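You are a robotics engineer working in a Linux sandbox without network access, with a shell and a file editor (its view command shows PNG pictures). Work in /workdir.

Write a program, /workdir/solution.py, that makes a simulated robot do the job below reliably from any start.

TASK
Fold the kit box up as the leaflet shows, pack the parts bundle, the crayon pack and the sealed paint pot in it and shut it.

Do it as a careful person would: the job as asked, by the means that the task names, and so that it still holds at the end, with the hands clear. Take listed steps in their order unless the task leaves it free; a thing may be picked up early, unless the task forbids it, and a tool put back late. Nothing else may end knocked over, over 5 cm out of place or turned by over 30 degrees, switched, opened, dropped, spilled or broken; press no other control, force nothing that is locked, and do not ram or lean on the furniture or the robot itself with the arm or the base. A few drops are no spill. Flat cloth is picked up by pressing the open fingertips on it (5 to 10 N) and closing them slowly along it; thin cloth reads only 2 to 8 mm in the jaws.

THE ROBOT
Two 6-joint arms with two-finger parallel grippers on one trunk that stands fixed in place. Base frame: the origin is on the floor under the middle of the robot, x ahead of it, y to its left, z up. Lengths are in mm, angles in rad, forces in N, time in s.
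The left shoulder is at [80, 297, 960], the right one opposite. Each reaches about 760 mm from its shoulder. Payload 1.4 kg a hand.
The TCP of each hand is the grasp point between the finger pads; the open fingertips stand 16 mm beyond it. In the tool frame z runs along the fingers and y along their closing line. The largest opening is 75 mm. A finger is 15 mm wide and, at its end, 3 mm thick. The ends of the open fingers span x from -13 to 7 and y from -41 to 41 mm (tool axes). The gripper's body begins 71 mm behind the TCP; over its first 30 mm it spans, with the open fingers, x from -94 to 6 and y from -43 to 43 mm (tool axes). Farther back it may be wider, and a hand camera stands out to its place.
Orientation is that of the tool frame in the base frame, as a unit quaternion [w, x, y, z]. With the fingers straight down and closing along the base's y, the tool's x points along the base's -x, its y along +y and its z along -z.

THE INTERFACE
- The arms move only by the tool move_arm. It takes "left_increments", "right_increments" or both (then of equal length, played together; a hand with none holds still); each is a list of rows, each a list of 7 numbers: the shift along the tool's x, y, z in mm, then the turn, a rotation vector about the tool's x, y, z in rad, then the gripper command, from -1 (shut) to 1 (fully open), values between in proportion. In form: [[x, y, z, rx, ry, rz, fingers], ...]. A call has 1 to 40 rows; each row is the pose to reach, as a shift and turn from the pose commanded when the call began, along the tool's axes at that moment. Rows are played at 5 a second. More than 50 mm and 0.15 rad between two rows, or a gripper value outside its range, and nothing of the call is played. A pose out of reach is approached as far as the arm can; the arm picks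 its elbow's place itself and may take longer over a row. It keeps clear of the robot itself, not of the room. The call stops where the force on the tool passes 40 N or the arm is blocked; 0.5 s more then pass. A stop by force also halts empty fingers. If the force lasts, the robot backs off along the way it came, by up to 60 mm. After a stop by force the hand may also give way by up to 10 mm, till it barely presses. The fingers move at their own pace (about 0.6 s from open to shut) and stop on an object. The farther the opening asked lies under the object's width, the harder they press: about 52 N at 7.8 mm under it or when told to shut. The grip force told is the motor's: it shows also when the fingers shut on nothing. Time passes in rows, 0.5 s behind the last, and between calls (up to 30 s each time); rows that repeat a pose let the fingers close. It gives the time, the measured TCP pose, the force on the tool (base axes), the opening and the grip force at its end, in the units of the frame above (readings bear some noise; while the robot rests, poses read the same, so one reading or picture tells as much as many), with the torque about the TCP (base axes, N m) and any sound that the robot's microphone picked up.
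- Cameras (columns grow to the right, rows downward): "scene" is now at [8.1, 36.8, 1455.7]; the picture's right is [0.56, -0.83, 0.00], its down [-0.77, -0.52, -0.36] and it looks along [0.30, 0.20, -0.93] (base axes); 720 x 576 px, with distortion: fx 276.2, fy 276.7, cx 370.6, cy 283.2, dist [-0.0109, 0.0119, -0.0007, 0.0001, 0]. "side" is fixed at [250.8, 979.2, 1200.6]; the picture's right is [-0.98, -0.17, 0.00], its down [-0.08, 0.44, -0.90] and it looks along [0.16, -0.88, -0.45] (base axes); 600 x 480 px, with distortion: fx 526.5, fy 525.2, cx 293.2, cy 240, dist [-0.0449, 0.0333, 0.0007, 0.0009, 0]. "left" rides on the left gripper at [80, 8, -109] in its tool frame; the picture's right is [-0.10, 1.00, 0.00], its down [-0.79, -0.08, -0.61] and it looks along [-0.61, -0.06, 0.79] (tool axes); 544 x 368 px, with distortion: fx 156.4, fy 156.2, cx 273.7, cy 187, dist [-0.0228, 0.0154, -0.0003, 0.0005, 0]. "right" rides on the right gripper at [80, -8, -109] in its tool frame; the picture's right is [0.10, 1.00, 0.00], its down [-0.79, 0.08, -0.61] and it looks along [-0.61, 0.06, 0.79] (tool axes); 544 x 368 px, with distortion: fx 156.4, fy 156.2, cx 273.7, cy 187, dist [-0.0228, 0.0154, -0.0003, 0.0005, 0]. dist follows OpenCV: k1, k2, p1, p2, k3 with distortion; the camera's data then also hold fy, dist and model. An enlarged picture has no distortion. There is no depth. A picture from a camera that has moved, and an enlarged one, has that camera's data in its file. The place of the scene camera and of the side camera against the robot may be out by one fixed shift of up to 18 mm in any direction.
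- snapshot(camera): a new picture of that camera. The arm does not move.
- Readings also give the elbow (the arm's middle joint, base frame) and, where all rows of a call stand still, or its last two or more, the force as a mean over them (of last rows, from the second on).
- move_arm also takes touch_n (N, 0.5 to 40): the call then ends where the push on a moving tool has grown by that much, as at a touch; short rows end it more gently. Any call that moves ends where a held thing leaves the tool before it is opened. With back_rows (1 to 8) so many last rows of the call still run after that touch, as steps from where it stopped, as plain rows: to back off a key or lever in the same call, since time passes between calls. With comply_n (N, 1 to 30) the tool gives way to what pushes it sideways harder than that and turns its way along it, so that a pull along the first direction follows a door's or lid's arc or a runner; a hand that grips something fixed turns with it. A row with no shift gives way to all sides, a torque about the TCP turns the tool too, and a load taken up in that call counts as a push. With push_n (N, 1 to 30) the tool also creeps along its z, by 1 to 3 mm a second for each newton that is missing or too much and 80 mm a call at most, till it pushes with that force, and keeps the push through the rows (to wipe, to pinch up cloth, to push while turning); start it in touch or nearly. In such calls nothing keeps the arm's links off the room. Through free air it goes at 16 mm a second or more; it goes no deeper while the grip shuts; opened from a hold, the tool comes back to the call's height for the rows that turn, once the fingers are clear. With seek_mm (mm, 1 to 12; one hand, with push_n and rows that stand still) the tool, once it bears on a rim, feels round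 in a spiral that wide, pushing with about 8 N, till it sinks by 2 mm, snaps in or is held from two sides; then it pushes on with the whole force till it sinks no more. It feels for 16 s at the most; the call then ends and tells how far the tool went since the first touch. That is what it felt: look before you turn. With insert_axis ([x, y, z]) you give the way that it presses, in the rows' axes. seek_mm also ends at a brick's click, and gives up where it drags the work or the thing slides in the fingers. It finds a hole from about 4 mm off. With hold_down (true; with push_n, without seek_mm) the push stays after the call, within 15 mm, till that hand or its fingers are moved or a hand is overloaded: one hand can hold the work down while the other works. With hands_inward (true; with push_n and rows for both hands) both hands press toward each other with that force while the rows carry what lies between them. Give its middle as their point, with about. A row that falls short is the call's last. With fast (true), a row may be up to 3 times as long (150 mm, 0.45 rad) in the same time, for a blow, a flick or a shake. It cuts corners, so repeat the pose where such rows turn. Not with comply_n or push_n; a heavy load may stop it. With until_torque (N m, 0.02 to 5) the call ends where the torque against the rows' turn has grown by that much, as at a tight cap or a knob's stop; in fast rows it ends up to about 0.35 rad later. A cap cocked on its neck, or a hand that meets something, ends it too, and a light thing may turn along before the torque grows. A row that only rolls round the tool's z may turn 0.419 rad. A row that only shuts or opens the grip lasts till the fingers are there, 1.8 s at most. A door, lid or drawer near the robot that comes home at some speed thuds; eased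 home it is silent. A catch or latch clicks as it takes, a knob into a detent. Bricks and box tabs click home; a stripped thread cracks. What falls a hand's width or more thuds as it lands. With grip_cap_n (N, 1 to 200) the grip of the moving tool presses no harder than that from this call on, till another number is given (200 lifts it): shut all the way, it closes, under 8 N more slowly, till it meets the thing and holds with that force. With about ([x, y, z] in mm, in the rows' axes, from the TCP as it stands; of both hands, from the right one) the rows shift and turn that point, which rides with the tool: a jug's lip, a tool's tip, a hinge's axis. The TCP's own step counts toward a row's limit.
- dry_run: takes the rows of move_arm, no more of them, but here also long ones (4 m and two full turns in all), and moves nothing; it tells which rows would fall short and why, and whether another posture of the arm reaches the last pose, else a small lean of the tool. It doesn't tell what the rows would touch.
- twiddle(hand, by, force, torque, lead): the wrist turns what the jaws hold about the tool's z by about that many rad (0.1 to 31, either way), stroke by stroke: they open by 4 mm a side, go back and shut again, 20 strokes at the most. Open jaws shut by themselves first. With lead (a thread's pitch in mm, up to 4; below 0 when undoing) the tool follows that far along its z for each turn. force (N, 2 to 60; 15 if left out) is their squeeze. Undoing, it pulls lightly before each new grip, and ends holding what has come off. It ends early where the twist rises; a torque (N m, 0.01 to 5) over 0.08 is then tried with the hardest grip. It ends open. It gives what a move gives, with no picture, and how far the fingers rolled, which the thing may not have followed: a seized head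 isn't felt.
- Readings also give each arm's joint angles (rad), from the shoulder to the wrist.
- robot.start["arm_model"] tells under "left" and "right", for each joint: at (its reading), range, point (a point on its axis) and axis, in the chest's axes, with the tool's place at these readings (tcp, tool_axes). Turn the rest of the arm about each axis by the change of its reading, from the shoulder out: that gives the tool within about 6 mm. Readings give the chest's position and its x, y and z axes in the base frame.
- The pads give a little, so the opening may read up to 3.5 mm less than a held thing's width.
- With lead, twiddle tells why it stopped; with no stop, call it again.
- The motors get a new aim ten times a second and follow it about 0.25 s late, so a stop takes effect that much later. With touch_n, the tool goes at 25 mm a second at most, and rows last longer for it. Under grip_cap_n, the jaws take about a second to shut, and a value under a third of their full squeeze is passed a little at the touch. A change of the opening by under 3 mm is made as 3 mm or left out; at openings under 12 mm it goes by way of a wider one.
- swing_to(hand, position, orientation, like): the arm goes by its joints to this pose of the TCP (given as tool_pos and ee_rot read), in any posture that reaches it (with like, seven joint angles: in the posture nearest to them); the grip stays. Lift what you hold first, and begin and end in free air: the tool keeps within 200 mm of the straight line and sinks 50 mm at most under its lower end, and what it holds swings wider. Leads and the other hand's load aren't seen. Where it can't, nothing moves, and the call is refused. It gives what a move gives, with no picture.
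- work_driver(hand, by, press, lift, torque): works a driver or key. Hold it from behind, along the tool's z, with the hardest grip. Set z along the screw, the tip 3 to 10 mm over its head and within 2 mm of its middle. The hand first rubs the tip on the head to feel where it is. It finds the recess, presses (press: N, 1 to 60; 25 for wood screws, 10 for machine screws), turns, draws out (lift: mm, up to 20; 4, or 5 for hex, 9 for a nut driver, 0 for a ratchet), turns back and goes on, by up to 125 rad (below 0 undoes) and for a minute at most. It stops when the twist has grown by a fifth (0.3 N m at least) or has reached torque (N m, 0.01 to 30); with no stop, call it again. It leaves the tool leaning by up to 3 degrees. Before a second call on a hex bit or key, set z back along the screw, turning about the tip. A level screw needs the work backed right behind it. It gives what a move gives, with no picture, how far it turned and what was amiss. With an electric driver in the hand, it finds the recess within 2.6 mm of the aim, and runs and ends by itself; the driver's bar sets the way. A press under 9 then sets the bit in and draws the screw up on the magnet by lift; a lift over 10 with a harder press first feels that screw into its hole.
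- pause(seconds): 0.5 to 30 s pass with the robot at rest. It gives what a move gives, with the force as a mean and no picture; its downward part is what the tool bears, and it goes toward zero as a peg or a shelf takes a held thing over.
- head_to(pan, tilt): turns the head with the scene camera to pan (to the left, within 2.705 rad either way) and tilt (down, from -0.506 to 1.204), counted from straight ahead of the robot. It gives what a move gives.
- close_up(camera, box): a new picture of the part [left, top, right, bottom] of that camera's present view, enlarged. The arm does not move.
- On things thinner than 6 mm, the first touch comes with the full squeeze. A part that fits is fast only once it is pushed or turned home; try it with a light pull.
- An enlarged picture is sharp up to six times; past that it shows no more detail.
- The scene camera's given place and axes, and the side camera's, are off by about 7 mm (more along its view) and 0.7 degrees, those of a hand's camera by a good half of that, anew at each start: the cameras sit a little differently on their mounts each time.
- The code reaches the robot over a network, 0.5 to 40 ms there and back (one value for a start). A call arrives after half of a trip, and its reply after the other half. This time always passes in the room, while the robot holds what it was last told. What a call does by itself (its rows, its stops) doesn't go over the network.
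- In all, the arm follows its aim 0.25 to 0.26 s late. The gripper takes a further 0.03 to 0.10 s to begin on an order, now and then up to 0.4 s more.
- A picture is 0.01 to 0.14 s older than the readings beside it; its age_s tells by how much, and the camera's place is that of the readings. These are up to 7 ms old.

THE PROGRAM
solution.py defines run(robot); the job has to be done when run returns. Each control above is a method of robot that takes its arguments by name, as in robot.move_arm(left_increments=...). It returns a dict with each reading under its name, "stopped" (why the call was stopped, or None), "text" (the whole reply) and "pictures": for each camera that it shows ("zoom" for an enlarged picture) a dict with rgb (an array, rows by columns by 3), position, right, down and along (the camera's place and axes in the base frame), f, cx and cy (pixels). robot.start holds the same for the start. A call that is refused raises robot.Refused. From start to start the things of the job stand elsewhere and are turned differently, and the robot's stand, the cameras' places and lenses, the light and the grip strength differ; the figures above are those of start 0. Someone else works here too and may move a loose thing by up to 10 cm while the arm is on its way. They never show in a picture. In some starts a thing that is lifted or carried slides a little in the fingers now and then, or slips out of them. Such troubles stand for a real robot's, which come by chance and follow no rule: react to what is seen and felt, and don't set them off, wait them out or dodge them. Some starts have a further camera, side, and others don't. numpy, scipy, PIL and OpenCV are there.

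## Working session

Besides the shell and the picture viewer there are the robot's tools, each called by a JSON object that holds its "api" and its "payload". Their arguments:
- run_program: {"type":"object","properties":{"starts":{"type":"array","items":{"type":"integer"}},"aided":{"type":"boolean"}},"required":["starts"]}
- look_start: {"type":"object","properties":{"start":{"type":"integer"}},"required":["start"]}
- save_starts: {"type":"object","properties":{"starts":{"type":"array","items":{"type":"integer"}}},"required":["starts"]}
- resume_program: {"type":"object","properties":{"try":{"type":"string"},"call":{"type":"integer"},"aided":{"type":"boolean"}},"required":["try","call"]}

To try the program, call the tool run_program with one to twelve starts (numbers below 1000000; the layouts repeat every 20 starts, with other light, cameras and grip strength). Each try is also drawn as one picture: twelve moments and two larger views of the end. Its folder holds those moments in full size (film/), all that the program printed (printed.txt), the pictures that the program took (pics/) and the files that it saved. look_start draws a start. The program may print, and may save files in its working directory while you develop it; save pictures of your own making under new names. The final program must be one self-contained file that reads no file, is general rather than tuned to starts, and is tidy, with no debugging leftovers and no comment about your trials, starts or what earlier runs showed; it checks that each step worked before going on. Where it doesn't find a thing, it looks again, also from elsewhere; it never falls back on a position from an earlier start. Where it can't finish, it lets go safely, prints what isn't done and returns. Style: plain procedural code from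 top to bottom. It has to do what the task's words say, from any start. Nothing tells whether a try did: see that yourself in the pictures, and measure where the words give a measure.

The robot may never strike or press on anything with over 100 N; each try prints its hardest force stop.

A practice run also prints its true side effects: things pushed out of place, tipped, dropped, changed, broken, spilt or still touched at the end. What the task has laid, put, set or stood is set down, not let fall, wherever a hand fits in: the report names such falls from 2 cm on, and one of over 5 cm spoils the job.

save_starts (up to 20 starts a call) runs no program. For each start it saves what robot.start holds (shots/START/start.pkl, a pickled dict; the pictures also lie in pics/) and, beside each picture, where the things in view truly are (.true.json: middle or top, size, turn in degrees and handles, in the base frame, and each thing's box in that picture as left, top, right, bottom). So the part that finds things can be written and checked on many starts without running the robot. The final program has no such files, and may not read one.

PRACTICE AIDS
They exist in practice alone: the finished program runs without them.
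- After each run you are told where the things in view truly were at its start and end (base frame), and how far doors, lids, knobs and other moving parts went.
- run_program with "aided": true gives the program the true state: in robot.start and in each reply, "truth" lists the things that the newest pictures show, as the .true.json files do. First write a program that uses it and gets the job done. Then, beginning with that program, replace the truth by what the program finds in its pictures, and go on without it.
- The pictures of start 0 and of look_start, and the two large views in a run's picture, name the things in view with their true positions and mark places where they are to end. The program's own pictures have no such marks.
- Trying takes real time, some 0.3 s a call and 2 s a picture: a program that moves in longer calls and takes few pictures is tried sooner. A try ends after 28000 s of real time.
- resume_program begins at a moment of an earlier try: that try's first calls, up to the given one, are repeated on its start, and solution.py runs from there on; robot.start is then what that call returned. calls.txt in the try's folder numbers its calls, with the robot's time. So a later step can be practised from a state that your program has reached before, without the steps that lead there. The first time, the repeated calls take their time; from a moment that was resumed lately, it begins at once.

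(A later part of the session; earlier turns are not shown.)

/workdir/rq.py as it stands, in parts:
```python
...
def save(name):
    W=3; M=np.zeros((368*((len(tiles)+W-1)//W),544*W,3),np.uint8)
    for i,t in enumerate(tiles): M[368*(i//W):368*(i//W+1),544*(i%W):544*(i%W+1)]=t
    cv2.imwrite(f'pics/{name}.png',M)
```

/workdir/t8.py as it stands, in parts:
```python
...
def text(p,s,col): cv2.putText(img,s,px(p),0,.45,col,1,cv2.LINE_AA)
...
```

{"api": "run_program", "payload": {"starts": [220,221,222,225,226,227,228,229,230,231,232,233]}}

```text
start 220: the program ran to its end; ended at 1100 s after 535 calls; force stops 0; side effects: none; picture: runs/180_start220/film.png
truly, at the start (base frame, mm): kit box middle [360.0, 256.0, 741.0], turned 23.0 degrees; parts bundle middle [610.0, 120.0, 755.0], turned 31.0 degrees; kit box inside top [359.0, 257.0, 743.0], turned 23.0 degrees; crayon pack middle [652.0, 51.0, 755.0], turned 31.0 degrees; sealed paint pot middle [693.0, -17.0, 759.0], turned 31.0 degrees; kit box back wall middle [321.0, 348.0, 741.0], turned to -0.0 degrees (shut 90.0, open 0.0); kit box left side middle [256.0, 212.0, 741.0], turned to 0.0 degrees (shut 90.0, open 0.0); kit box left back ear middle [218.0, 304.0, 741.0], turned to 0.0 degrees (shut 90.0, open 0.0); kit box front wall middle [398.0, 163.0, 741.0], turned to -0.0 degrees (shut 90.0, open 0.0); kit box right side middle [464.0, 299.0, 741.0], turned to 0.0 degrees (shut 90.0, open 0.0); kit box right back ear middle [425.0, 391.0, 741.0], turned to 0.0 degrees (shut 90.0, open 0.0); kit box lid middle [284.0, 436.0, 741.0], turned to 0.0 degrees (shut 90.0, open 0.0); kit box wall top middle [407.0, 143.0, 741.0], turned to 0.0 degrees (shut 90.0, open 0.0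); kit box left front ear middle [295.0, 119.0, 741.0], turned to 0.0 degrees (shut 90.0, open 0.0); kit box left lid wing middle [188.0, 398.0, 741.0], turned to 0.0 degrees (shut 90.0, open 0.0); kit box inner wall middle [415.0, 123.0, 741.0], turned to 0.0 degrees (shut 90.0, open 0.0)
truly, at the end (base frame, mm): kit box middle [382.0, 93.0, 741.0], turned 16.0 degrees; parts bundle middle [393.0, 125.0, 751.0], turned 14.0 degrees; kit box inside top [381.0, 95.0, 743.0], turned 16.0 degrees; crayon pack middle [422.0, 74.0, 751.0], turned 16.0 degrees; sealed paint pot middle [349.0, 61.0, 755.0], turned 24.0 degrees
truly, parts that move: kit box back wall turns from 90 (shut) to 0 (open) degrees: -0 at the start, -2 to 91.8 on the way, 87.2 at the end; kit box left side turns from 90 (shut) to 0 (open) degrees: 0 at the start, 0 to 144.6 on the way, 89.5 at the end; kit box left back ear turns from 90 (shut) to 0 (open) degrees: 0 at the start, -19.9 to 163.1 on the way, 90.7 at the end; kit box front wall turns from 90 (shut) to 0 (open) degrees: -0 at the start, -0.8 to 91.5 on the way, 89.2 at the end; kit box right side turns from 90 (shut) to 0 (open) degrees: 0 at the start, 0 to 152.6 on the way, 89.7 at the end; kit box right back ear turns from 90 (shut) to 0 (open) degrees: 0 at the start, -46 to 165.4 on the way, 92.6 at the end; kit box lid turns from 90 (shut) to 0 (open) degrees: 0 at the start, -0.5 to 95.3 on the way, 95.3 at the end; kit box wall top turns from 90 (shut) to 0 (open) degrees: 0 at the start, -0.1 to 98.2 on the way, 88.4 at the end
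96 s, fold side: the right side did not come off the table. Trying again.
277 s, fold ear: the left front ear does not stay in. Trying again.

start 221: the program ran to its end; ended at 854 s after 414 calls; force stops 0; side effects: none; picture: runs/180_start221/film.png
truly, at the start (base frame, mm): kit box middle [347.0, 184.0, 741.0], turned 37.0 degrees; parts bundle middle [618.0, -119.0, 755.0], turned -119.0 degrees; kit box inside top [346.0, 186.0, 743.0], turned 37.0 degrees; crayon pack middle [549.0, -79.0, 755.0], turned -119.0 degrees; sealed paint pot middle [479.0, -40.0, 759.0], turned -119.0 degrees; kit box left side middle [257.0, 117.0, 741.0], turned to 0.0 degrees (shut 90.0, open 0.0); kit box left front ear middle [318.0, 36.0, 741.0], turned to 0.0 degrees (shut 90.0, open 0.0); kit box front wall middle [407.0, 104.0, 741.0], turned to -0.0 degrees (shut 90.0, open 0.0); kit box wall top middle [421.0, 86.0, 741.0], turned to 0.0 degrees (shut 90.0, open 0.0); kit box inner wall middle [433.0, 69.0, 741.0], turned to 0.0 degrees (shut 90.0, open 0.0); kit box left back ear middle [198.0, 197.0, 741.0], turned to 0.0 degrees (shut 90.0, open 0.0); kit box back wall middle [287.0, 265.0, 741.0], turned to -0.0 degrees (shut 90.0, open 0.0); kit box right side middle [438.0, 252.0, 741.0], turned to 0.0 degrees (shut 90.0, open 0.0); kit box right front ear middle [498.0, 170.0, 741.0], turned to 0.0 degrees (shut 90.0, open 0.0); kit box right back ear middle [378.0, 331.0, 741.0], turned to 0.0 degrees (shut 90.0, open 0.0); kit box left lid wing middle [146.0, 281.0, 741.0], turned to 0.0 degrees (shut 90.0, open 0.0)
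truly, at the end (base frame, mm): kit box middle [446.0, 136.0, 741.0], turned 47.0 degrees; parts bundle middle [442.0, 181.0, 751.0], turned -133.0 degrees; kit box inside top [445.0, 137.0, 743.0], turned 47.0 degrees; crayon pack middle [489.0, 137.0, 751.0], turned -133.0 degrees; sealed paint pot middle [428.0, 87.0, 755.0], turned -105.0 degrees
truly, parts that move: kit box left side turns from 90 (shut) to 0 (open) degrees: 0 at the start, 0 to 144.4 on the way, 90.1 at the end; kit box left front ear turns from 90 (shut) to 0 (open) degrees: 0 at the start, -18.8 to 151.5 on the way, 89.5 at the end; kit box front wall turns from 90 (shut) to 0 (open) degrees: -0 at the start, -0.4 to 91.7 on the way, 89.2 at the end; kit box wall top turns from 90 (shut) to 0 (open) degrees: 0 at the start, -0.1 to 98.6 on the way, 87.2 at the end; kit box inner wall turns from 90 (shut) to 0 (open) degrees: 0 at the start, 0 to 110.8 on the way, 91.7 at the end; kit box left back ear turns from 90 (shut) to 0 (open) degrees: 0 at the start, -19.2 to 164.2 on the way, 89.2 at the end; kit box back wall turns from 90 (shut) to 0 (open) degrees: -0 at the start, -2 to 91.6 on the way, 86.2 at the end; kit box right side turns from 90 (shut) to 0 (open) degrees: 0 at the start, 0 to 152.4 on the way, 89.8 at the end

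start 222: the program ran to its end; ended at 1094 s after 536 calls; force stops 0; side effects: none; picture: runs/180_start222/film.png
truly, at the start (base frame, mm): kit box middle [422.0, 123.0, 741.0], turned 72.0 degrees; parts bundle middle [719.0, -111.0, 755.0], turned -63.0 degrees; kit box inside top [420.0, 123.0, 743.0], turned 72.0 degrees; crayon pack middle [648.0, -147.0, 755.0], turned -63.0 degrees; sealed paint pot middle [577.0, -183.0, 759.0], turned -63.0 degrees; kit box back wall middle [326.0, 155.0, 741.0], turned to -0.0 degrees (shut 90.0, open 0.0); kit box left back ear middle [292.0, 48.0, 741.0], turned to 0.0 degrees (shut 90.0, open 0.0); kit box lid middle [236.0, 185.0, 741.0], turned to 0.0 degrees (shut 90.0, open 0.0); kit box left lid wing middle [201.0, 87.0, 741.0], turned to 0.0 degrees (shut 90.0, open 0.0); kit box left side middle [386.0, 16.0, 741.0], turned to 0.0 degrees (shut 90.0, open 0.0); kit box right back ear middle [363.0, 261.0, 741.0], turned to 0.0 degrees (shut 90.0, open 0.0); kit box right lid wing middle [266.0, 283.0, 741.0], turned to 0.0 degrees (shut 90.0, open 0.0); kit box lid flap middle [150.0, 213.0, 741.0], turned to 0.0 degrees (shut 90.0, open 0.0); kit box right side middle [457.0, 230.0, 741.0], turned to 0.0 degrees (shut 90.0, open 0.0); kit box front wall middle [517.0, 91.0, 741.0], turned to -0.0 degrees (shut 90.0, open 0.0); kit box left front ear middle [482.0, -16.0, 741.0], turned to 0.0 degrees (shut 90.0, open 0.0)
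truly, at the end (base frame, mm): kit box middle [388.0, 144.0, 741.0], turned 25.0 degrees; parts bundle middle [408.0, 186.0, 751.0], turned 25.0 degrees; kit box inside top [387.0, 146.0, 743.0], turned 25.0 degrees; crayon pack middle [428.0, 125.0, 751.0], turned 26.0 degrees; sealed paint pot middle [358.0, 104.0, 755.0], turned -50.0 degrees
truly, parts that move: kit box back wall turns from 90 (shut) to 0 (open) degrees: -0 at the start, -2 to 91.7 on the way, 86.5 at the end; kit box left back ear turns from 90 (shut) to 0 (open) degrees: 0 at the start, -26.8 to 167.2 on the way, 92.4 at the end; kit box lid turns from 90 (shut) to 0 (open) degrees: 0 at the start, -1.7 to 95.9 on the way, 95.9 at the end; kit box left lid wing turns from 90 (shut) to 0 (open) degrees: 0 at the start, -0.5 to 161 on the way, 93.5 at the end; kit box left side turns from 90 (shut) to 0 (open) degrees: 0 at the start, 0 to 147.1 on the way, 90.7 at the end; kit box right back ear turns from 90 (shut) to 0 (open) degrees: 0 at the start, -35.4 to 163.2 on the way, 91.9 at the end; kit box right lid wing turns from 90 (shut) to 0 (open) degrees: 0 at the start, 0 to 160.7 on the way, 93.5 at the end; kit box lid flap turns from 90 (shut) to 0 (open) degrees: 0 at the start, -17.7 to 115 on the way, 83.3 at the end
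98 s, fold side: the right side did not come off the table. Trying again.
137 s, fold side: the right side did not come off the table. Trying again.

start 225: the program ran to its end; ended at 915 s after 436 calls; force stops 0; side effects: none; picture: runs/180_start225/film.png
truly, at the start (base frame, mm): kit box middle [300.0, 151.0, 741.0], turned 25.0 degrees; parts bundle middle [443.0, -64.0, 755.0], turned 108.0 degrees; kit box inside top [299.0, 152.0, 743.0], turned 25.0 degrees; crayon pack middle [519.0, -39.0, 755.0], turned 108.0 degrees; sealed paint pot middle [595.0, -15.0, 759.0], turned 108.0 degrees; kit box right side middle [402.0, 199.0, 741.0], turned to 0.0 degrees (shut 90.0, open 0.0); kit box right back ear middle [359.0, 288.0, 741.0], turned to 0.0 degrees (shut 90.0, open 0.0); kit box right front ear middle [444.0, 107.0, 741.0], turned to 0.0 degrees (shut 90.0, open 0.0); kit box inner wall middle [361.0, 21.0, 741.0], turned to 0.0 degrees (shut 90.0, open 0.0); kit box back wall middle [257.0, 242.0, 741.0], turned to -0.0 degrees (shut 90.0, open 0.0); kit box left front ear middle [241.0, 12.0, 741.0], turned to 0.0 degrees (shut 90.0, open 0.0); kit box wall top middle [352.0, 40.0, 741.0], turned to 0.0 degrees (shut 90.0, open 0.0); kit box front wall middle [342.0, 60.0, 741.0], turned to -0.0 degrees (shut 90.0, open 0.0); box leaflet middle [465.0, 420.0, 873.0], turned -41.0 degrees; kit box right lid wing middle [310.0, 374.0, 741.0], turned to 0.0 degrees (shut 90.0, open 0.0); kit box lid middle [217.0, 328.0, 741.0], turned to 0.0 degrees (shut 90.0, open 0.0)
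truly, at the end (base frame, mm): kit box middle [418.0, 114.0, 741.0], turned 28.0 degrees; parts bundle middle [429.0, 155.0, 751.0], turned -150.0 degrees; kit box inside top [417.0, 116.0, 743.0], turned 28.0 degrees; crayon pack middle [460.0, 100.0, 751.0], turned -152.0 degrees; sealed paint pot middle [386.0, 71.0, 755.0], turned 109.0 degrees; box leaflet middle [476.0, 442.0, 873.0], turned -41.0 degrees
truly, parts that move: kit box right side turns from 90 (shut) to 0 (open) degrees: 0 at the start, 0 to 152.2 on the way, 89.8 at the end; kit box right back ear turns from 90 (shut) to 0 (open) degrees: 0 at the start, -44.8 to 167.6 on the way, 89.2 at the end; kit box right front ear turns from 90 (shut) to 0 (open) degrees: 0 at the start, -44.3 to 153.5 on the way, 89.4 at the end; kit box inner wall turns from 90 (shut) to 0 (open) degrees: 0 at the start, 0 to 111.9 on the way, 92.8 at the end; kit box back wall turns from 90 (shut) to 0 (open) degrees: -0 at the start, -0.4 to 91.5 on the way, 86.2 at the end; kit box left front ear turns from 90 (shut) to 0 (open) degrees: 0 at the start, -22.4 to 132.7 on the way, 89.4 at the end; kit box wall top turns from 90 (shut) to 0 (open) degrees: 0 at the start, 0 to 98.4 on the way, 86.1 at the end; kit box front wall turns from 90 (shut) to 0 (open) degrees: -0 at the start, -0 to 91 on the way, 89.2 at the end

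start 226: the program ran to its end; ended at 959 s after 470 calls; force stops 0; side effects: none; picture: runs/180_start226/film.png
truly, at the start (base frame, mm): kit box middle [407.0, 193.0, 741.0], turned 52.0 degrees; parts bundle middle [517.0, -70.0, 755.0], turned 140.0 degrees; kit box inside top [405.0, 194.0, 743.0], turned 52.0 degrees; crayon pack middle [569.0, -9.0, 755.0], turned 140.0 degrees; sealed paint pot middle [620.0, 52.0, 759.0], turned 140.0 degrees; kit box back wall middle [327.0, 254.0, 741.0], turned to -0.0 degrees (shut 90.0, open 0.0); kit box left back ear middle [259.0, 164.0, 741.0], turned to 0.0 degrees (shut 90.0, open 0.0); kit box left side middle [338.0, 103.0, 741.0], turned to 0.0 degrees (shut 90.0, open 0.0); kit box lid middle [252.0, 312.0, 741.0], turned to 0.0 degrees (shut 90.0, open 0.0); kit box right back ear middle [396.0, 342.0, 741.0], turned to 0.0 degrees (shut 90.0, open 0.0); kit box right side middle [475.0, 282.0, 741.0], turned to 0.0 degrees (shut 90.0, open 0.0); kit box left lid wing middle [187.0, 231.0, 741.0], turned to 0.0 degrees (shut 90.0, open 0.0); kit box front wall middle [486.0, 131.0, 741.0], turned to -0.0 degrees (shut 90.0, open 0.0); kit box right lid wing middle [313.0, 395.0, 741.0], turned to 0.0 degrees (shut 90.0, open 0.0); kit box left front ear middle [418.0, 42.0, 741.0], turned to 0.0 degrees (shut 90.0, open 0.0); kit box wall top middle [503.0, 118.0, 741.0], turned to 0.0 degrees (shut 90.0, open 0.0)
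truly, at the end (base frame, mm): kit box middle [400.0, 117.0, 741.0], turned 19.0 degrees; parts bundle middle [420.0, 160.0, 751.0], turned -160.0 degrees; kit box inside top [400.0, 119.0, 743.0], turned 19.0 degrees; crayon pack middle [441.0, 94.0, 751.0], turned -161.0 degrees; sealed paint pot middle [366.0, 82.0, 755.0], turned -177.0 degrees
truly, parts that move: kit box back wall turns from 90 (shut) to 0 (open) degrees: -0 at the start, -1.9 to 91.7 on the way, 86.2 at the end; kit box left back ear turns from 90 (shut) to 0 (open) degrees: 0 at the start, -20.9 to 163.6 on the way, 89.2 at the end; kit box left side turns from 90 (shut) to 0 (open) degrees: 0 at the start, 0 to 145 on the way, 89.6 at the end; kit box lid turns from 90 (shut) to 0 (open) degrees: 0 at the start, -0.4 to 96.2 on the way, 96.2 at the end; kit box right back ear turns from 90 (shut) to 0 (open) degrees: 0 at the start, -41.1 to 161.7 on the way, 89.2 at the end; kit box right side turns from 90 (shut) to 0 (open) degrees: 0 at the start, 0 to 151.4 on the way, 89.7 at the end; kit box left lid wing turns from 90 (shut) to 0 (open) degrees: 0 at the start, 0 to 160.4 on the way, 92.5 at the end; kit box front wall turns from 90 (shut) to 0 (open) degrees: -0 at the start, -0.1 to 91.7 on the way, 89.2 at the end
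108 s, fold side: the right side did not come off the table. Trying again.

start 227: the program ran to its end; ended at 982 s after 496 calls; force stops 0; side effects: none; picture: runs/180_start227/film.png
truly, at the start (base frame, mm): kit box middle [380.0, 55.0, 741.0], turned 29.0 degrees; parts bundle middle [650.0, -102.0, 755.0], turned -53.0 degrees; kit box inside top [380.0, 57.0, 743.0], turned 29.0 degrees; crayon pack middle [586.0, -151.0, 755.0], turned -53.0 degrees; sealed paint pot middle [523.0, -199.0, 759.0], turned -53.0 degrees; kit box back wall middle [332.0, 143.0, 741.0], turned to -0.0 degrees (shut 90.0, open 0.0); kit box left side middle [282.0, 1.0, 741.0], turned to 0.0 degrees (shut 90.0, open 0.0); kit box left back ear middle [234.0, 88.0, 741.0], turned to 0.0 degrees (shut 90.0, open 0.0); kit box front wall middle [429.0, -33.0, 741.0], turned to -0.0 degrees (shut 90.0, open 0.0); kit box lid middle [287.0, 226.0, 741.0], turned to 0.0 degrees (shut 90.0, open 0.0); kit box right side middle [479.0, 109.0, 741.0], turned to 0.0 degrees (shut 90.0, open 0.0); kit box right back ear middle [431.0, 196.0, 741.0], turned to 0.0 degrees (shut 90.0, open 0.0); kit box left front ear middle [331.0, -87.0, 741.0], turned to 0.0 degrees (shut 90.0, open 0.0); kit box left lid wing middle [195.0, 179.0, 741.0], turned to 0.0 degrees (shut 90.0, open 0.0); kit box wall top middle [439.0, -52.0, 741.0], turned to 0.0 degrees (shut 90.0, open 0.0); kit box inner wall middle [450.0, -71.0, 741.0], turned to 0.0 degrees (shut 90.0, open 0.0)
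truly, at the end (base frame, mm): kit box middle [456.0, 80.0, 741.0], turned 43.0 degrees; parts bundle middle [461.0, 123.0, 751.0], turned 43.0 degrees; kit box inside top [455.0, 81.0, 743.0], turned 43.0 degrees; crayon pack middle [501.0, 74.0, 751.0], turned 45.0 degrees; sealed paint pot middle [440.0, 33.0, 755.0], turned -22.0 degrees; t-shirt leaflet middle [362.0, 899.0, 873.0], turned -45.0 degrees
truly, parts that move: kit box back wall turns from 90 (shut) to 0 (open) degrees: -0 at the start, -2 to 91.8 on the way, 86.2 at the end; kit box left side turns from 90 (shut) to 0 (open) degrees: 0 at the start, 0 to 146.8 on the way, 89.6 at the end; kit box left back ear turns from 90 (shut) to 0 (open) degrees: 0 at the start, -25.9 to 159.7 on the way, 89.3 at the end; kit box front wall turns from 90 (shut) to 0 (open) degrees: -0 at the start, -0 to 91.6 on the way, 89.2 at the end; kit box lid turns from 90 (shut) to 0 (open) degrees: 0 at the start, -0.6 to 96.2 on the way, 96.2 at the end; kit box right side turns from 90 (shut) to 0 (open) degrees: 0 at the start, 0 to 151.4 on the way, 89.7 at the end; kit box right back ear turns from 90 (shut) to 0 (open) degrees: 0 at the start, -41.7 to 160.3 on the way, 89.2 at the end; kit box left front ear turns from 90 (shut) to 0 (open) degrees: 0 at the start, -25.4 to 149.5 on the way, 89.4 at the end

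start 228: the program ran to its end; ended at 959 s after 476 calls; force stops 0; side effects: none; picture: runs/180_start228/film.png
truly, at the start (base frame, mm): kit box middle [393.0, 165.0, 741.0], turned 44.0 degrees; parts bundle middle [636.0, -227.0, 755.0], turned -166.0 degrees; kit box inside top [392.0, 167.0, 743.0], turned 44.0 degrees; crayon pack middle [617.0, -149.0, 755.0], turned -166.0 degrees; sealed paint pot middle [598.0, -71.0, 759.0], turned -166.0 degrees; kit box back wall middle [324.0, 238.0, 741.0], turned to -0.0 degrees (shut 90.0, open 0.0); kit box left side middle [312.0, 88.0, 741.0], turned to 0.0 degrees (shut 90.0, open 0.0); kit box left back ear middle [243.0, 160.0, 741.0], turned to 0.0 degrees (shut 90.0, open 0.0); kit box right side middle [474.0, 243.0, 741.0], turned to 0.0 degrees (shut 90.0, open 0.0); kit box front wall middle [462.0, 93.0, 741.0], turned to -0.0 degrees (shut 90.0, open 0.0); kit box left front ear middle [382.0, 15.0, 741.0], turned to 0.0 degrees (shut 90.0, open 0.0); kit box right back ear middle [405.0, 315.0, 741.0], turned to 0.0 degrees (shut 90.0, open 0.0); kit box wall top middle [477.0, 77.0, 741.0], turned to 0.0 degrees (shut 90.0, open 0.0); kit box lid middle [258.0, 307.0, 741.0], turned to 0.0 degrees (shut 90.0, open 0.0); kit box inner wall middle [492.0, 62.0, 741.0], turned to 0.0 degrees (shut 90.0, open 0.0); kit box left lid wing middle [182.0, 237.0, 741.0], turned to 0.0 degrees (shut 90.0, open 0.0)
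truly, at the end (base frame, mm): kit box middle [459.0, 96.0, 741.0], turned 50.0 degrees; parts bundle middle [451.0, 137.0, 751.0], turned -130.0 degrees; kit box inside top [458.0, 97.0, 743.0], turned 50.0 degrees; crayon pack middle [499.0, 97.0, 751.0], turned -131.0 degrees; sealed paint pot middle [444.0, 47.0, 755.0], turned -139.0 degrees
truly, parts that move: kit box back wall turns from 90 (shut) to 0 (open) degrees: -0 at the start, -1.9 to 91.4 on the way, 86.2 at the end; kit box left side turns from 90 (shut) to 0 (open) degrees: 0 at the start, 0 to 144.8 on the way, 89.7 at the end; kit box left back ear turns from 90 (shut) to 0 (open) degrees: 0 at the start, -20.3 to 166.8 on the way, 89.2 at the end; kit box right side turns from 90 (shut) to 0 (open) degrees: 0 at the start, 0 to 152.1 on the way, 89.7 at the end; kit box front wall turns from 90 (shut) to 0 (open) degrees: -0 at the start, -0 to 91.5 on the way, 89.2 at the end; kit box left front ear turns from 90 (shut) to 0 (open) degrees: 0 at the start, -19.9 to 138.4 on the way, 89.4 at the end; kit box right back ear turns from 90 (shut) to 0 (open) degrees: 0 at the start, -43.7 to 160.8 on the way, 89.2 at the end; kit box wall top turns from 90 (shut) to 0 (open) degrees: 0 at the start, 0 to 98.5 on the way, 87.2 at the end
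103 s, fold side: the right side did not come off the table. Trying again.
215 s, fold side: the left side did not come off the table. Trying again.

start 229: the program ran to its end; ended at 1210 s after 589 calls; force stops 0; side effects: none; picture: runs/180_start229/film.png
truly, at the start (base frame, mm): kit box middle [341.0, 171.0, 741.0], turned 47.0 degrees; parts bundle middle [614.0, 2.0, 755.0], turned -5.0 degrees; kit box inside top [340.0, 172.0, 743.0], turned 47.0 degrees; crayon pack middle [607.0, -78.0, 755.0], turned -5.0 degrees; sealed paint pot middle [600.0, -157.0, 759.0], turned -5.0 degrees; kit box left front ear middle [339.0, 20.0, 741.0], turned to 0.0 degrees (shut 90.0, open 0.0); kit box back wall middle [268.0, 239.0, 741.0], turned to -0.0 degrees (shut 90.0, open 0.0); kit box left back ear middle [192.0, 156.0, 741.0], turned to 0.0 degrees (shut 90.0, open 0.0); kit box left side middle [265.0, 88.0, 741.0], turned to 0.0 degrees (shut 90.0, open 0.0); kit box inner wall middle [446.0, 73.0, 741.0], turned to 0.0 degrees (shut 90.0, open 0.0); kit box wall top middle [431.0, 87.0, 741.0], turned to 0.0 degrees (shut 90.0, open 0.0); kit box lid middle [199.0, 304.0, 741.0], turned to 0.0 degrees (shut 90.0, open 0.0); kit box front wall middle [415.0, 102.0, 741.0], turned to -0.0 degrees (shut 90.0, open 0.0); kit box right back ear middle [345.0, 321.0, 741.0], turned to 0.0 degrees (shut 90.0, open 0.0); kit box right side middle [418.0, 253.0, 741.0], turned to 0.0 degrees (shut 90.0, open 0.0); kit box left lid wing middle [126.0, 230.0, 741.0], turned to 0.0 degrees (shut 90.0, open 0.0)
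truly, at the end (base frame, mm): kit box middle [450.0, 130.0, 741.0], turned 38.0 degrees; parts bundle middle [453.0, 169.0, 751.0], turned 38.0 degrees; kit box inside top [449.0, 131.0, 743.0], turned 38.0 degrees; crayon pack middle [499.0, 122.0, 751.0], turned 39.0 degrees; sealed paint pot middle [430.0, 83.0, 755.0], turned 19.0 degrees
truly, parts that move: kit box left front ear turns from 90 (shut) to 0 (open) degrees: 0 at the start, -26.1 to 145.7 on the way, 89.4 at the end; kit box back wall turns from 90 (shut) to 0 (open) degrees: -0 at the start, -2.2 to 91.4 on the way, 86.2 at the end; kit box left back ear turns from 90 (shut) to 0 (open) degrees: 0 at the start, -26.6 to 165.7 on the way, 89.2 at the end; kit box left side turns from 90 (shut) to 0 (open) degrees: 0 at the start, 0 to 147 on the way, 89.6 at the end; kit box inner wall turns from 90 (shut) to 0 (open) degrees: 0 at the start, -1 to 110.8 on the way, 90.9 at the end; kit box wall top turns from 90 (shut) to 0 (open) degrees: 0 at the start, 0 to 98.5 on the way, 88.1 at the end; kit box lid turns from 90 (shut) to 0 (open) degrees: 0 at the start, -0.6 to 96.2 on the way, 96.2 at the end; kit box front wall turns from 90 (shut) to 0 (open) degrees: -0 at the start, -0 to 90.9 on the way, 89.2 at the end
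109 s, fold side: the right side did not come off the table. Trying again.
148 s, fold side: the right side did not come off the table. Trying again.
276 s, fold side: the left side did not come off the table. Trying again.
467 s, fold front: the finger slid off the wall's top. Trying again.
539 s, fold front: the wall's top did not come down. Trying again.

start 230: the program ran to its end; ended at 988 s after 484 calls; force stops 0; side effects: none; picture: runs/180_start230/film.png
truly, at the start (base frame, mm): kit box middle [404.0, 273.0, 741.0], turned 20.0 degrees; parts bundle middle [659.0, 115.0, 755.0], turned -43.0 degrees; kit box inside top [403.0, 275.0, 743.0], turned 20.0 degrees; crayon pack middle [604.0, 57.0, 755.0], turned -43.0 degrees; sealed paint pot middle [549.0, -1.0, 759.0], turned -43.0 degrees; kit box left side middle [298.0, 235.0, 741.0], turned to 0.0 degrees (shut 90.0, open 0.0); kit box left front ear middle [332.0, 140.0, 741.0], turned to 0.0 degrees (shut 90.0, open 0.0); kit box left back ear middle [265.0, 329.0, 741.0], turned to 0.0 degrees (shut 90.0, open 0.0); kit box front wall middle [437.0, 179.0, 741.0], turned to -0.0 degrees (shut 90.0, open 0.0); kit box back wall middle [370.0, 368.0, 741.0], turned to -0.0 degrees (shut 90.0, open 0.0); kit box wall top middle [445.0, 158.0, 741.0], turned to 0.0 degrees (shut 90.0, open 0.0); kit box inner wall middle [452.0, 138.0, 741.0], turned to 0.0 degrees (shut 90.0, open 0.0); kit box left lid wing middle [240.0, 425.0, 741.0], turned to 0.0 degrees (shut 90.0, open 0.0); kit box right side middle [510.0, 311.0, 741.0], turned to 0.0 degrees (shut 90.0, open 0.0); kit box lid middle [338.0, 457.0, 741.0], turned to 0.0 degrees (shut 90.0, open 0.0); kit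 box right front ear middle [543.0, 216.0, 741.0], turned to 0.0 degrees (shut 90.0, open 0.0)
truly, at the end (base frame, mm): kit box middle [404.0, 128.0, 741.0], turned 31.0 degrees; parts bundle middle [411.0, 164.0, 751.0], turned 29.0 degrees; kit box inside top [403.0, 130.0, 743.0], turned 31.0 degrees; crayon pack middle [448.0, 113.0, 751.0], turned 30.0 degrees; sealed paint pot middle [374.0, 87.0, 755.0], turned -44.0 degrees
truly, parts that move: kit box left side turns from 90 (shut) to 0 (open) degrees: 0 at the start, 0 to 144.2 on the way, 89.5 at the end; kit box left front ear turns from 90 (shut) to 0 (open) degrees: 0 at the start, -18.4 to 143.4 on the way, 89.4 at the end; kit box left back ear turns from 90 (shut) to 0 (open) degrees: 0 at the start, -18.8 to 162 on the way, 89.5 at the end; kit box front wall turns from 90 (shut) to 0 (open) degrees: -0 at the start, -0 to 91.1 on the way, 89.2 at the end; kit box back wall turns from 90 (shut) to 0 (open) degrees: -0 at the start, -1.8 to 91.2 on the way, 86.5 at the end; kit box wall top turns from 90 (shut) to 0 (open) degrees: 0 at the start, 0 to 98.4 on the way, 87.9 at the end; kit box inner wall turns from 90 (shut) to 0 (open) degrees: 0 at the start, 0 to 106.6 on the way, 91 at the end; kit box left lid wing turns from 90 (shut) to 0 (open) degrees: 0 at the start, -0.3 to 159.5 on the way, 93 at the end
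102 s, fold side: the right side did not come off the table. Trying again.
209 s, fold side: the left side did not come off the table. Trying again.

start 231: the program ran to its end; ended at 1081 s after 535 calls; force stops 0; side effects: none; picture: runs/180_start231/film.png
truly, at the start (base frame, mm): kit box middle [336.0, 211.0, 741.0], turned 39.0 degrees; parts bundle middle [656.0, -19.0, 755.0], turned -85.0 degrees; kit box inside top [335.0, 212.0, 743.0], turned 39.0 degrees; crayon pack middle [577.0, -25.0, 755.0], turned -85.0 degrees; sealed paint pot middle [497.0, -31.0, 759.0], turned -85.0 degrees; kit box front wall middle [399.0, 133.0, 741.0], turned to -0.0 degrees (shut 90.0, open 0.0); kit box back wall middle [273.0, 289.0, 741.0], turned to -0.0 degrees (shut 90.0, open 0.0); kit box left side middle [248.0, 140.0, 741.0], turned to 0.0 degrees (shut 90.0, open 0.0); kit box right side middle [424.0, 281.0, 741.0], turned to 0.0 degrees (shut 90.0, open 0.0); kit box wall top middle [413.0, 116.0, 741.0], turned to 0.0 degrees (shut 90.0, open 0.0); kit box inner wall middle [426.0, 99.0, 741.0], turned to 0.0 degrees (shut 90.0, open 0.0); kit box left front ear middle [312.0, 62.0, 741.0], turned to 0.0 degrees (shut 90.0, open 0.0); kit box right front ear middle [487.0, 203.0, 741.0], turned to 0.0 degrees (shut 90.0, open 0.0); kit box left back ear middle [186.0, 218.0, 741.0], turned to 0.0 degrees (shut 90.0, open 0.0); kit box right back ear middle [361.0, 359.0, 741.0], turned to 0.0 degrees (shut 90.0, open 0.0); box leaflet middle [543.0, 375.0, 873.0], turned -44.0 degrees
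truly, at the end (base frame, mm): kit box middle [392.0, 122.0, 741.0], turned 19.0 degrees; parts bundle middle [400.0, 164.0, 751.0], turned -161.0 degrees; kit box inside top [392.0, 123.0, 743.0], turned 19.0 degrees; crayon pack middle [423.0, 98.0, 751.0], turned -159.0 degrees; sealed paint pot middle [364.0, 89.0, 755.0], turned -96.0 degrees
truly, parts that move: kit box front wall turns from 90 (shut) to 0 (open) degrees: -0 at the start, -1.8 to 91.3 on the way, 89.2 at the end; kit box back wall turns from 90 (shut) to 0 (open) degrees: -0 at the start, -1.9 to 91 on the way, 86.3 at the end; kit box left side turns from 90 (shut) to 0 (open) degrees: 0 at the start, 0 to 144.4 on the way, 89.9 at the end; kit box right side turns from 90 (shut) to 0 (open) degrees: 0 at the start, 0 to 151.9 on the way, 89.6 at the end; kit box wall top turns from 90 (shut) to 0 (open) degrees: 0 at the start, -0.4 to 98.5 on the way, 86.1 at the end; kit box inner wall turns from 90 (shut) to 0 (open) degrees: 0 at the start, -0.1 to 111.7 on the way, 92.8 at the end; kit box left front ear turns from 90 (shut) to 0 (open) degrees: 0 at the start, -18.8 to 141.8 on the way, 89.5 at the end; kit box right front ear turns from 90 (shut) to 0 (open) degrees: 0 at the start, -42.9 to 144.7 on the way, 89.4 at the end
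103 s, fold side: the right side did not come off the table. Trying again.
222 s, fold side: the left side did not come off the table. Trying again.

start 232: the program ran to its end; ended at 1071 s after 520 calls; force stops 0; side effects: none; picture: runs/180_start232/film.png
truly, at the start (base frame, mm): kit box middle [363.0, 231.0, 741.0], turned 13.0 degrees; parts bundle middle [544.0, -62.0, 755.0], turned 130.0 degrees; kit box inside top [363.0, 233.0, 743.0], turned 13.0 degrees; crayon pack middle [605.0, -11.0, 755.0], turned 130.0 degrees; sealed paint pot middle [666.0, 41.0, 759.0], turned 130.0 degrees; kit box left side middle [253.0, 207.0, 741.0], turned to 0.0 degrees (shut 90.0, open 0.0); kit box back wall middle [342.0, 329.0, 741.0], turned to -0.0 degrees (shut 90.0, open 0.0); kit box left back ear middle [232.0, 304.0, 741.0], turned to 0.0 degrees (shut 90.0, open 0.0); kit box front wall middle [385.0, 133.0, 741.0], turned to -0.0 degrees (shut 90.0, open 0.0); kit box left front ear middle [276.0, 108.0, 741.0], turned to 0.0 degrees (shut 90.0, open 0.0); kit box wall top middle [390.0, 112.0, 741.0], turned to 0.0 degrees (shut 90.0, open 0.0); kit box right side middle [473.0, 255.0, 741.0], turned to 0.0 degrees (shut 90.0, open 0.0); kit box inner wall middle [394.0, 91.0, 741.0], turned to 0.0 degrees (shut 90.0, open 0.0); kit box right back ear middle [451.0, 352.0, 741.0], turned to 0.0 degrees (shut 90.0, open 0.0); kit box lid middle [321.0, 422.0, 741.0], turned to 0.0 degrees (shut 90.0, open 0.0); kit box left lid wing middle [219.0, 402.0, 741.0], turned to 0.0 degrees (shut 90.0, open 0.0)
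truly, at the end (base frame, mm): kit box middle [405.0, 125.0, 741.0], turned 24.0 degrees; parts bundle middle [414.0, 162.0, 751.0], turned -156.0 degrees; kit box inside top [405.0, 126.0, 743.0], turned 24.0 degrees; crayon pack middle [447.0, 108.0, 751.0], turned -157.0 degrees; sealed paint pot middle [371.0, 84.0, 755.0], turned 177.0 degrees
truly, parts that move: kit box left side turns from 90 (shut) to 0 (open) degrees: 0 at the start, 0 to 146.2 on the way, 89.5 at the end; kit box back wall turns from 90 (shut) to 0 (open) degrees: -0 at the start, -2 to 91.2 on the way, 87.3 at the end; kit box left back ear turns from 90 (shut) to 0 (open) degrees: 0 at the start, -24.1 to 164.4 on the way, 91.5 at the end; kit box front wall turns from 90 (shut) to 0 (open) degrees: -0 at the start, -0.6 to 91 on the way, 89.2 at the end; kit box left front ear turns from 90 (shut) to 0 (open) degrees: 0 at the start, -23.7 to 139.1 on the way, 89.4 at the end; kit box wall top turns from 90 (shut) to 0 (open) degrees: 0 at the start, 0 to 98.3 on the way, 87.4 at the end; kit box right side turns from 90 (shut) to 0 (open) degrees: 0 at the start, 0 to 153.1 on the way, 89.5 at the end; kit box inner wall turns from 90 (shut) to 0 (open) degrees: 0 at the start, 0 to 109.9 on the way, 91.9 at the end
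96 s, fold side: the right side did not come off the table. Trying again.
208 s, fold side: the left side did not come off the table. Trying again.

start 233: the program ran to its end; ended at 1041 s after 528 calls; force stops 0; side effects: none; picture: runs/180_start233/film.png
truly, at the start (base frame, mm): kit box middle [333.0, 202.0, 741.0], turned 69.0 degrees; parts bundle middle [655.0, -74.0, 755.0], turned -141.0 degrees; kit box inside top [332.0, 203.0, 743.0], turned 69.0 degrees; crayon pack middle [605.0, -11.0, 755.0], turned -141.0 degrees; sealed paint pot middle [555.0, 51.0, 759.0], turned -141.0 degrees; kit box right side middle [373.0, 307.0, 741.0], turned to 0.0 degrees (shut 90.0, open 0.0); kit box back wall middle [239.0, 237.0, 741.0], turned to -0.0 degrees (shut 90.0, open 0.0); kit box front wall middle [427.0, 167.0, 741.0], turned to -0.0 degrees (shut 90.0, open 0.0); kit box right back ear middle [280.0, 342.0, 741.0], turned to 0.0 degrees (shut 90.0, open 0.0); kit box wall top middle [447.0, 159.0, 741.0], turned to 0.0 degrees (shut 90.0, open 0.0); kit box left side middle [293.0, 97.0, 741.0], turned to 0.0 degrees (shut 90.0, open 0.0); kit box right front ear middle [467.0, 272.0, 741.0], turned to 0.0 degrees (shut 90.0, open 0.0); kit box inner wall middle [468.0, 151.0, 741.0], turned to 0.0 degrees (shut 90.0, open 0.0); kit box left back ear middle [201.0, 132.0, 741.0], turned to 0.0 degrees (shut 90.0, open 0.0); kit box left front ear middle [388.0, 61.0, 741.0], turned to 0.0 degrees (shut 90.0, open 0.0); kit box lid middle [151.0, 271.0, 741.0], turned to 0.0 degrees (shut 90.0, open 0.0)
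truly, at the end (base frame, mm): kit box middle [412.0, 138.0, 741.0], turned 21.0 degrees; parts bundle middle [425.0, 175.0, 751.0], turned -157.0 degrees; kit box inside top [412.0, 140.0, 743.0], turned 21.0 degrees; crayon pack middle [435.0, 109.0, 751.0], turned -158.0 degrees; sealed paint pot middle [378.0, 99.0, 755.0], turned -154.0 degrees
truly, parts that move: kit box right side turns from 90 (shut) to 0 (open) degrees: 0 at the start, 0 to 151 on the way, 89.9 at the end; kit box back wall turns from 90 (shut) to 0 (open) degrees: -0 at the start, -1.9 to 91.7 on the way, 86.2 at the end; kit box front wall turns from 90 (shut) to 0 (open) degrees: -0 at the start, -0 to 91.6 on the way, 89.2 at the end; kit box right back ear turns from 90 (shut) to 0 (open) degrees: 0 at the start, -40 to 169.7 on the way, 89.2 at the end; kit box wall top turns from 90 (shut) to 0 (open) degrees: 0 at the start, 0 to 98.8 on the way, 82.8 at the end; kit box left side turns from 90 (shut) to 0 (open) degrees: 0 at the start, 0 to 144 on the way, 90.2 at the end; kit box right front ear turns from 90 (shut) to 0 (open) degrees: 0 at the start, -39.5 to 140.4 on the way, 89.5 at the end; kit box inner wall turns from 90 (shut) to 0 (open) degrees: 0 at the start, 0 to 111.4 on the way, 96 at the end
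95 s, fold side: the right side did not come off the table. Trying again.
201 s, fold side: the left side did not come off the table. Trying again.
```

```bash
cd /workdir; cat > ends.py <<'E'
import glob,sys
from PIL import Image,ImageDraw
runs=sorted(glob.glob(f'runs/{sys.argv[1]}_start*')); M=Image.new('RGB',(4*440,3*400))
for i,r in enumerate(runs):
    f=sorted(glob.glob(r+'/pics/*left.png'))[-1]; im=Image.open(f).convert('RGB').crop((140,25,338,205)).resize((440,400),Image.LANCZOS)
    ImageDraw.Draw(im).text((3,3),r[5:]+' '+f[-12:],fill=(255,255,0)); M.paste(im,(440*(i%4),400*(i//4)))
M.save('pics/a.png')
M=Image.new('RGB',(4*440,3*352))
for i,r in enumerate(runs):
    f=sorted(glob.glob(r+'/film/*.png'))[-1]; im=Image.open(f).convert('RGB'); w,h=im.size; im=im.crop((w*0.15,h*0.1,w*0.9,h*0.85)).resize((440,352),Image.LANCZOS)
    ImageDraw.Draw(im).text((3,3),r[5:],fill=(255,0,0)); M.paste(im,(440*(i%4),352*(i//4)))
M.save('pics/b.png')
E
python3 ends.py 180
```

```text
(no output)
```

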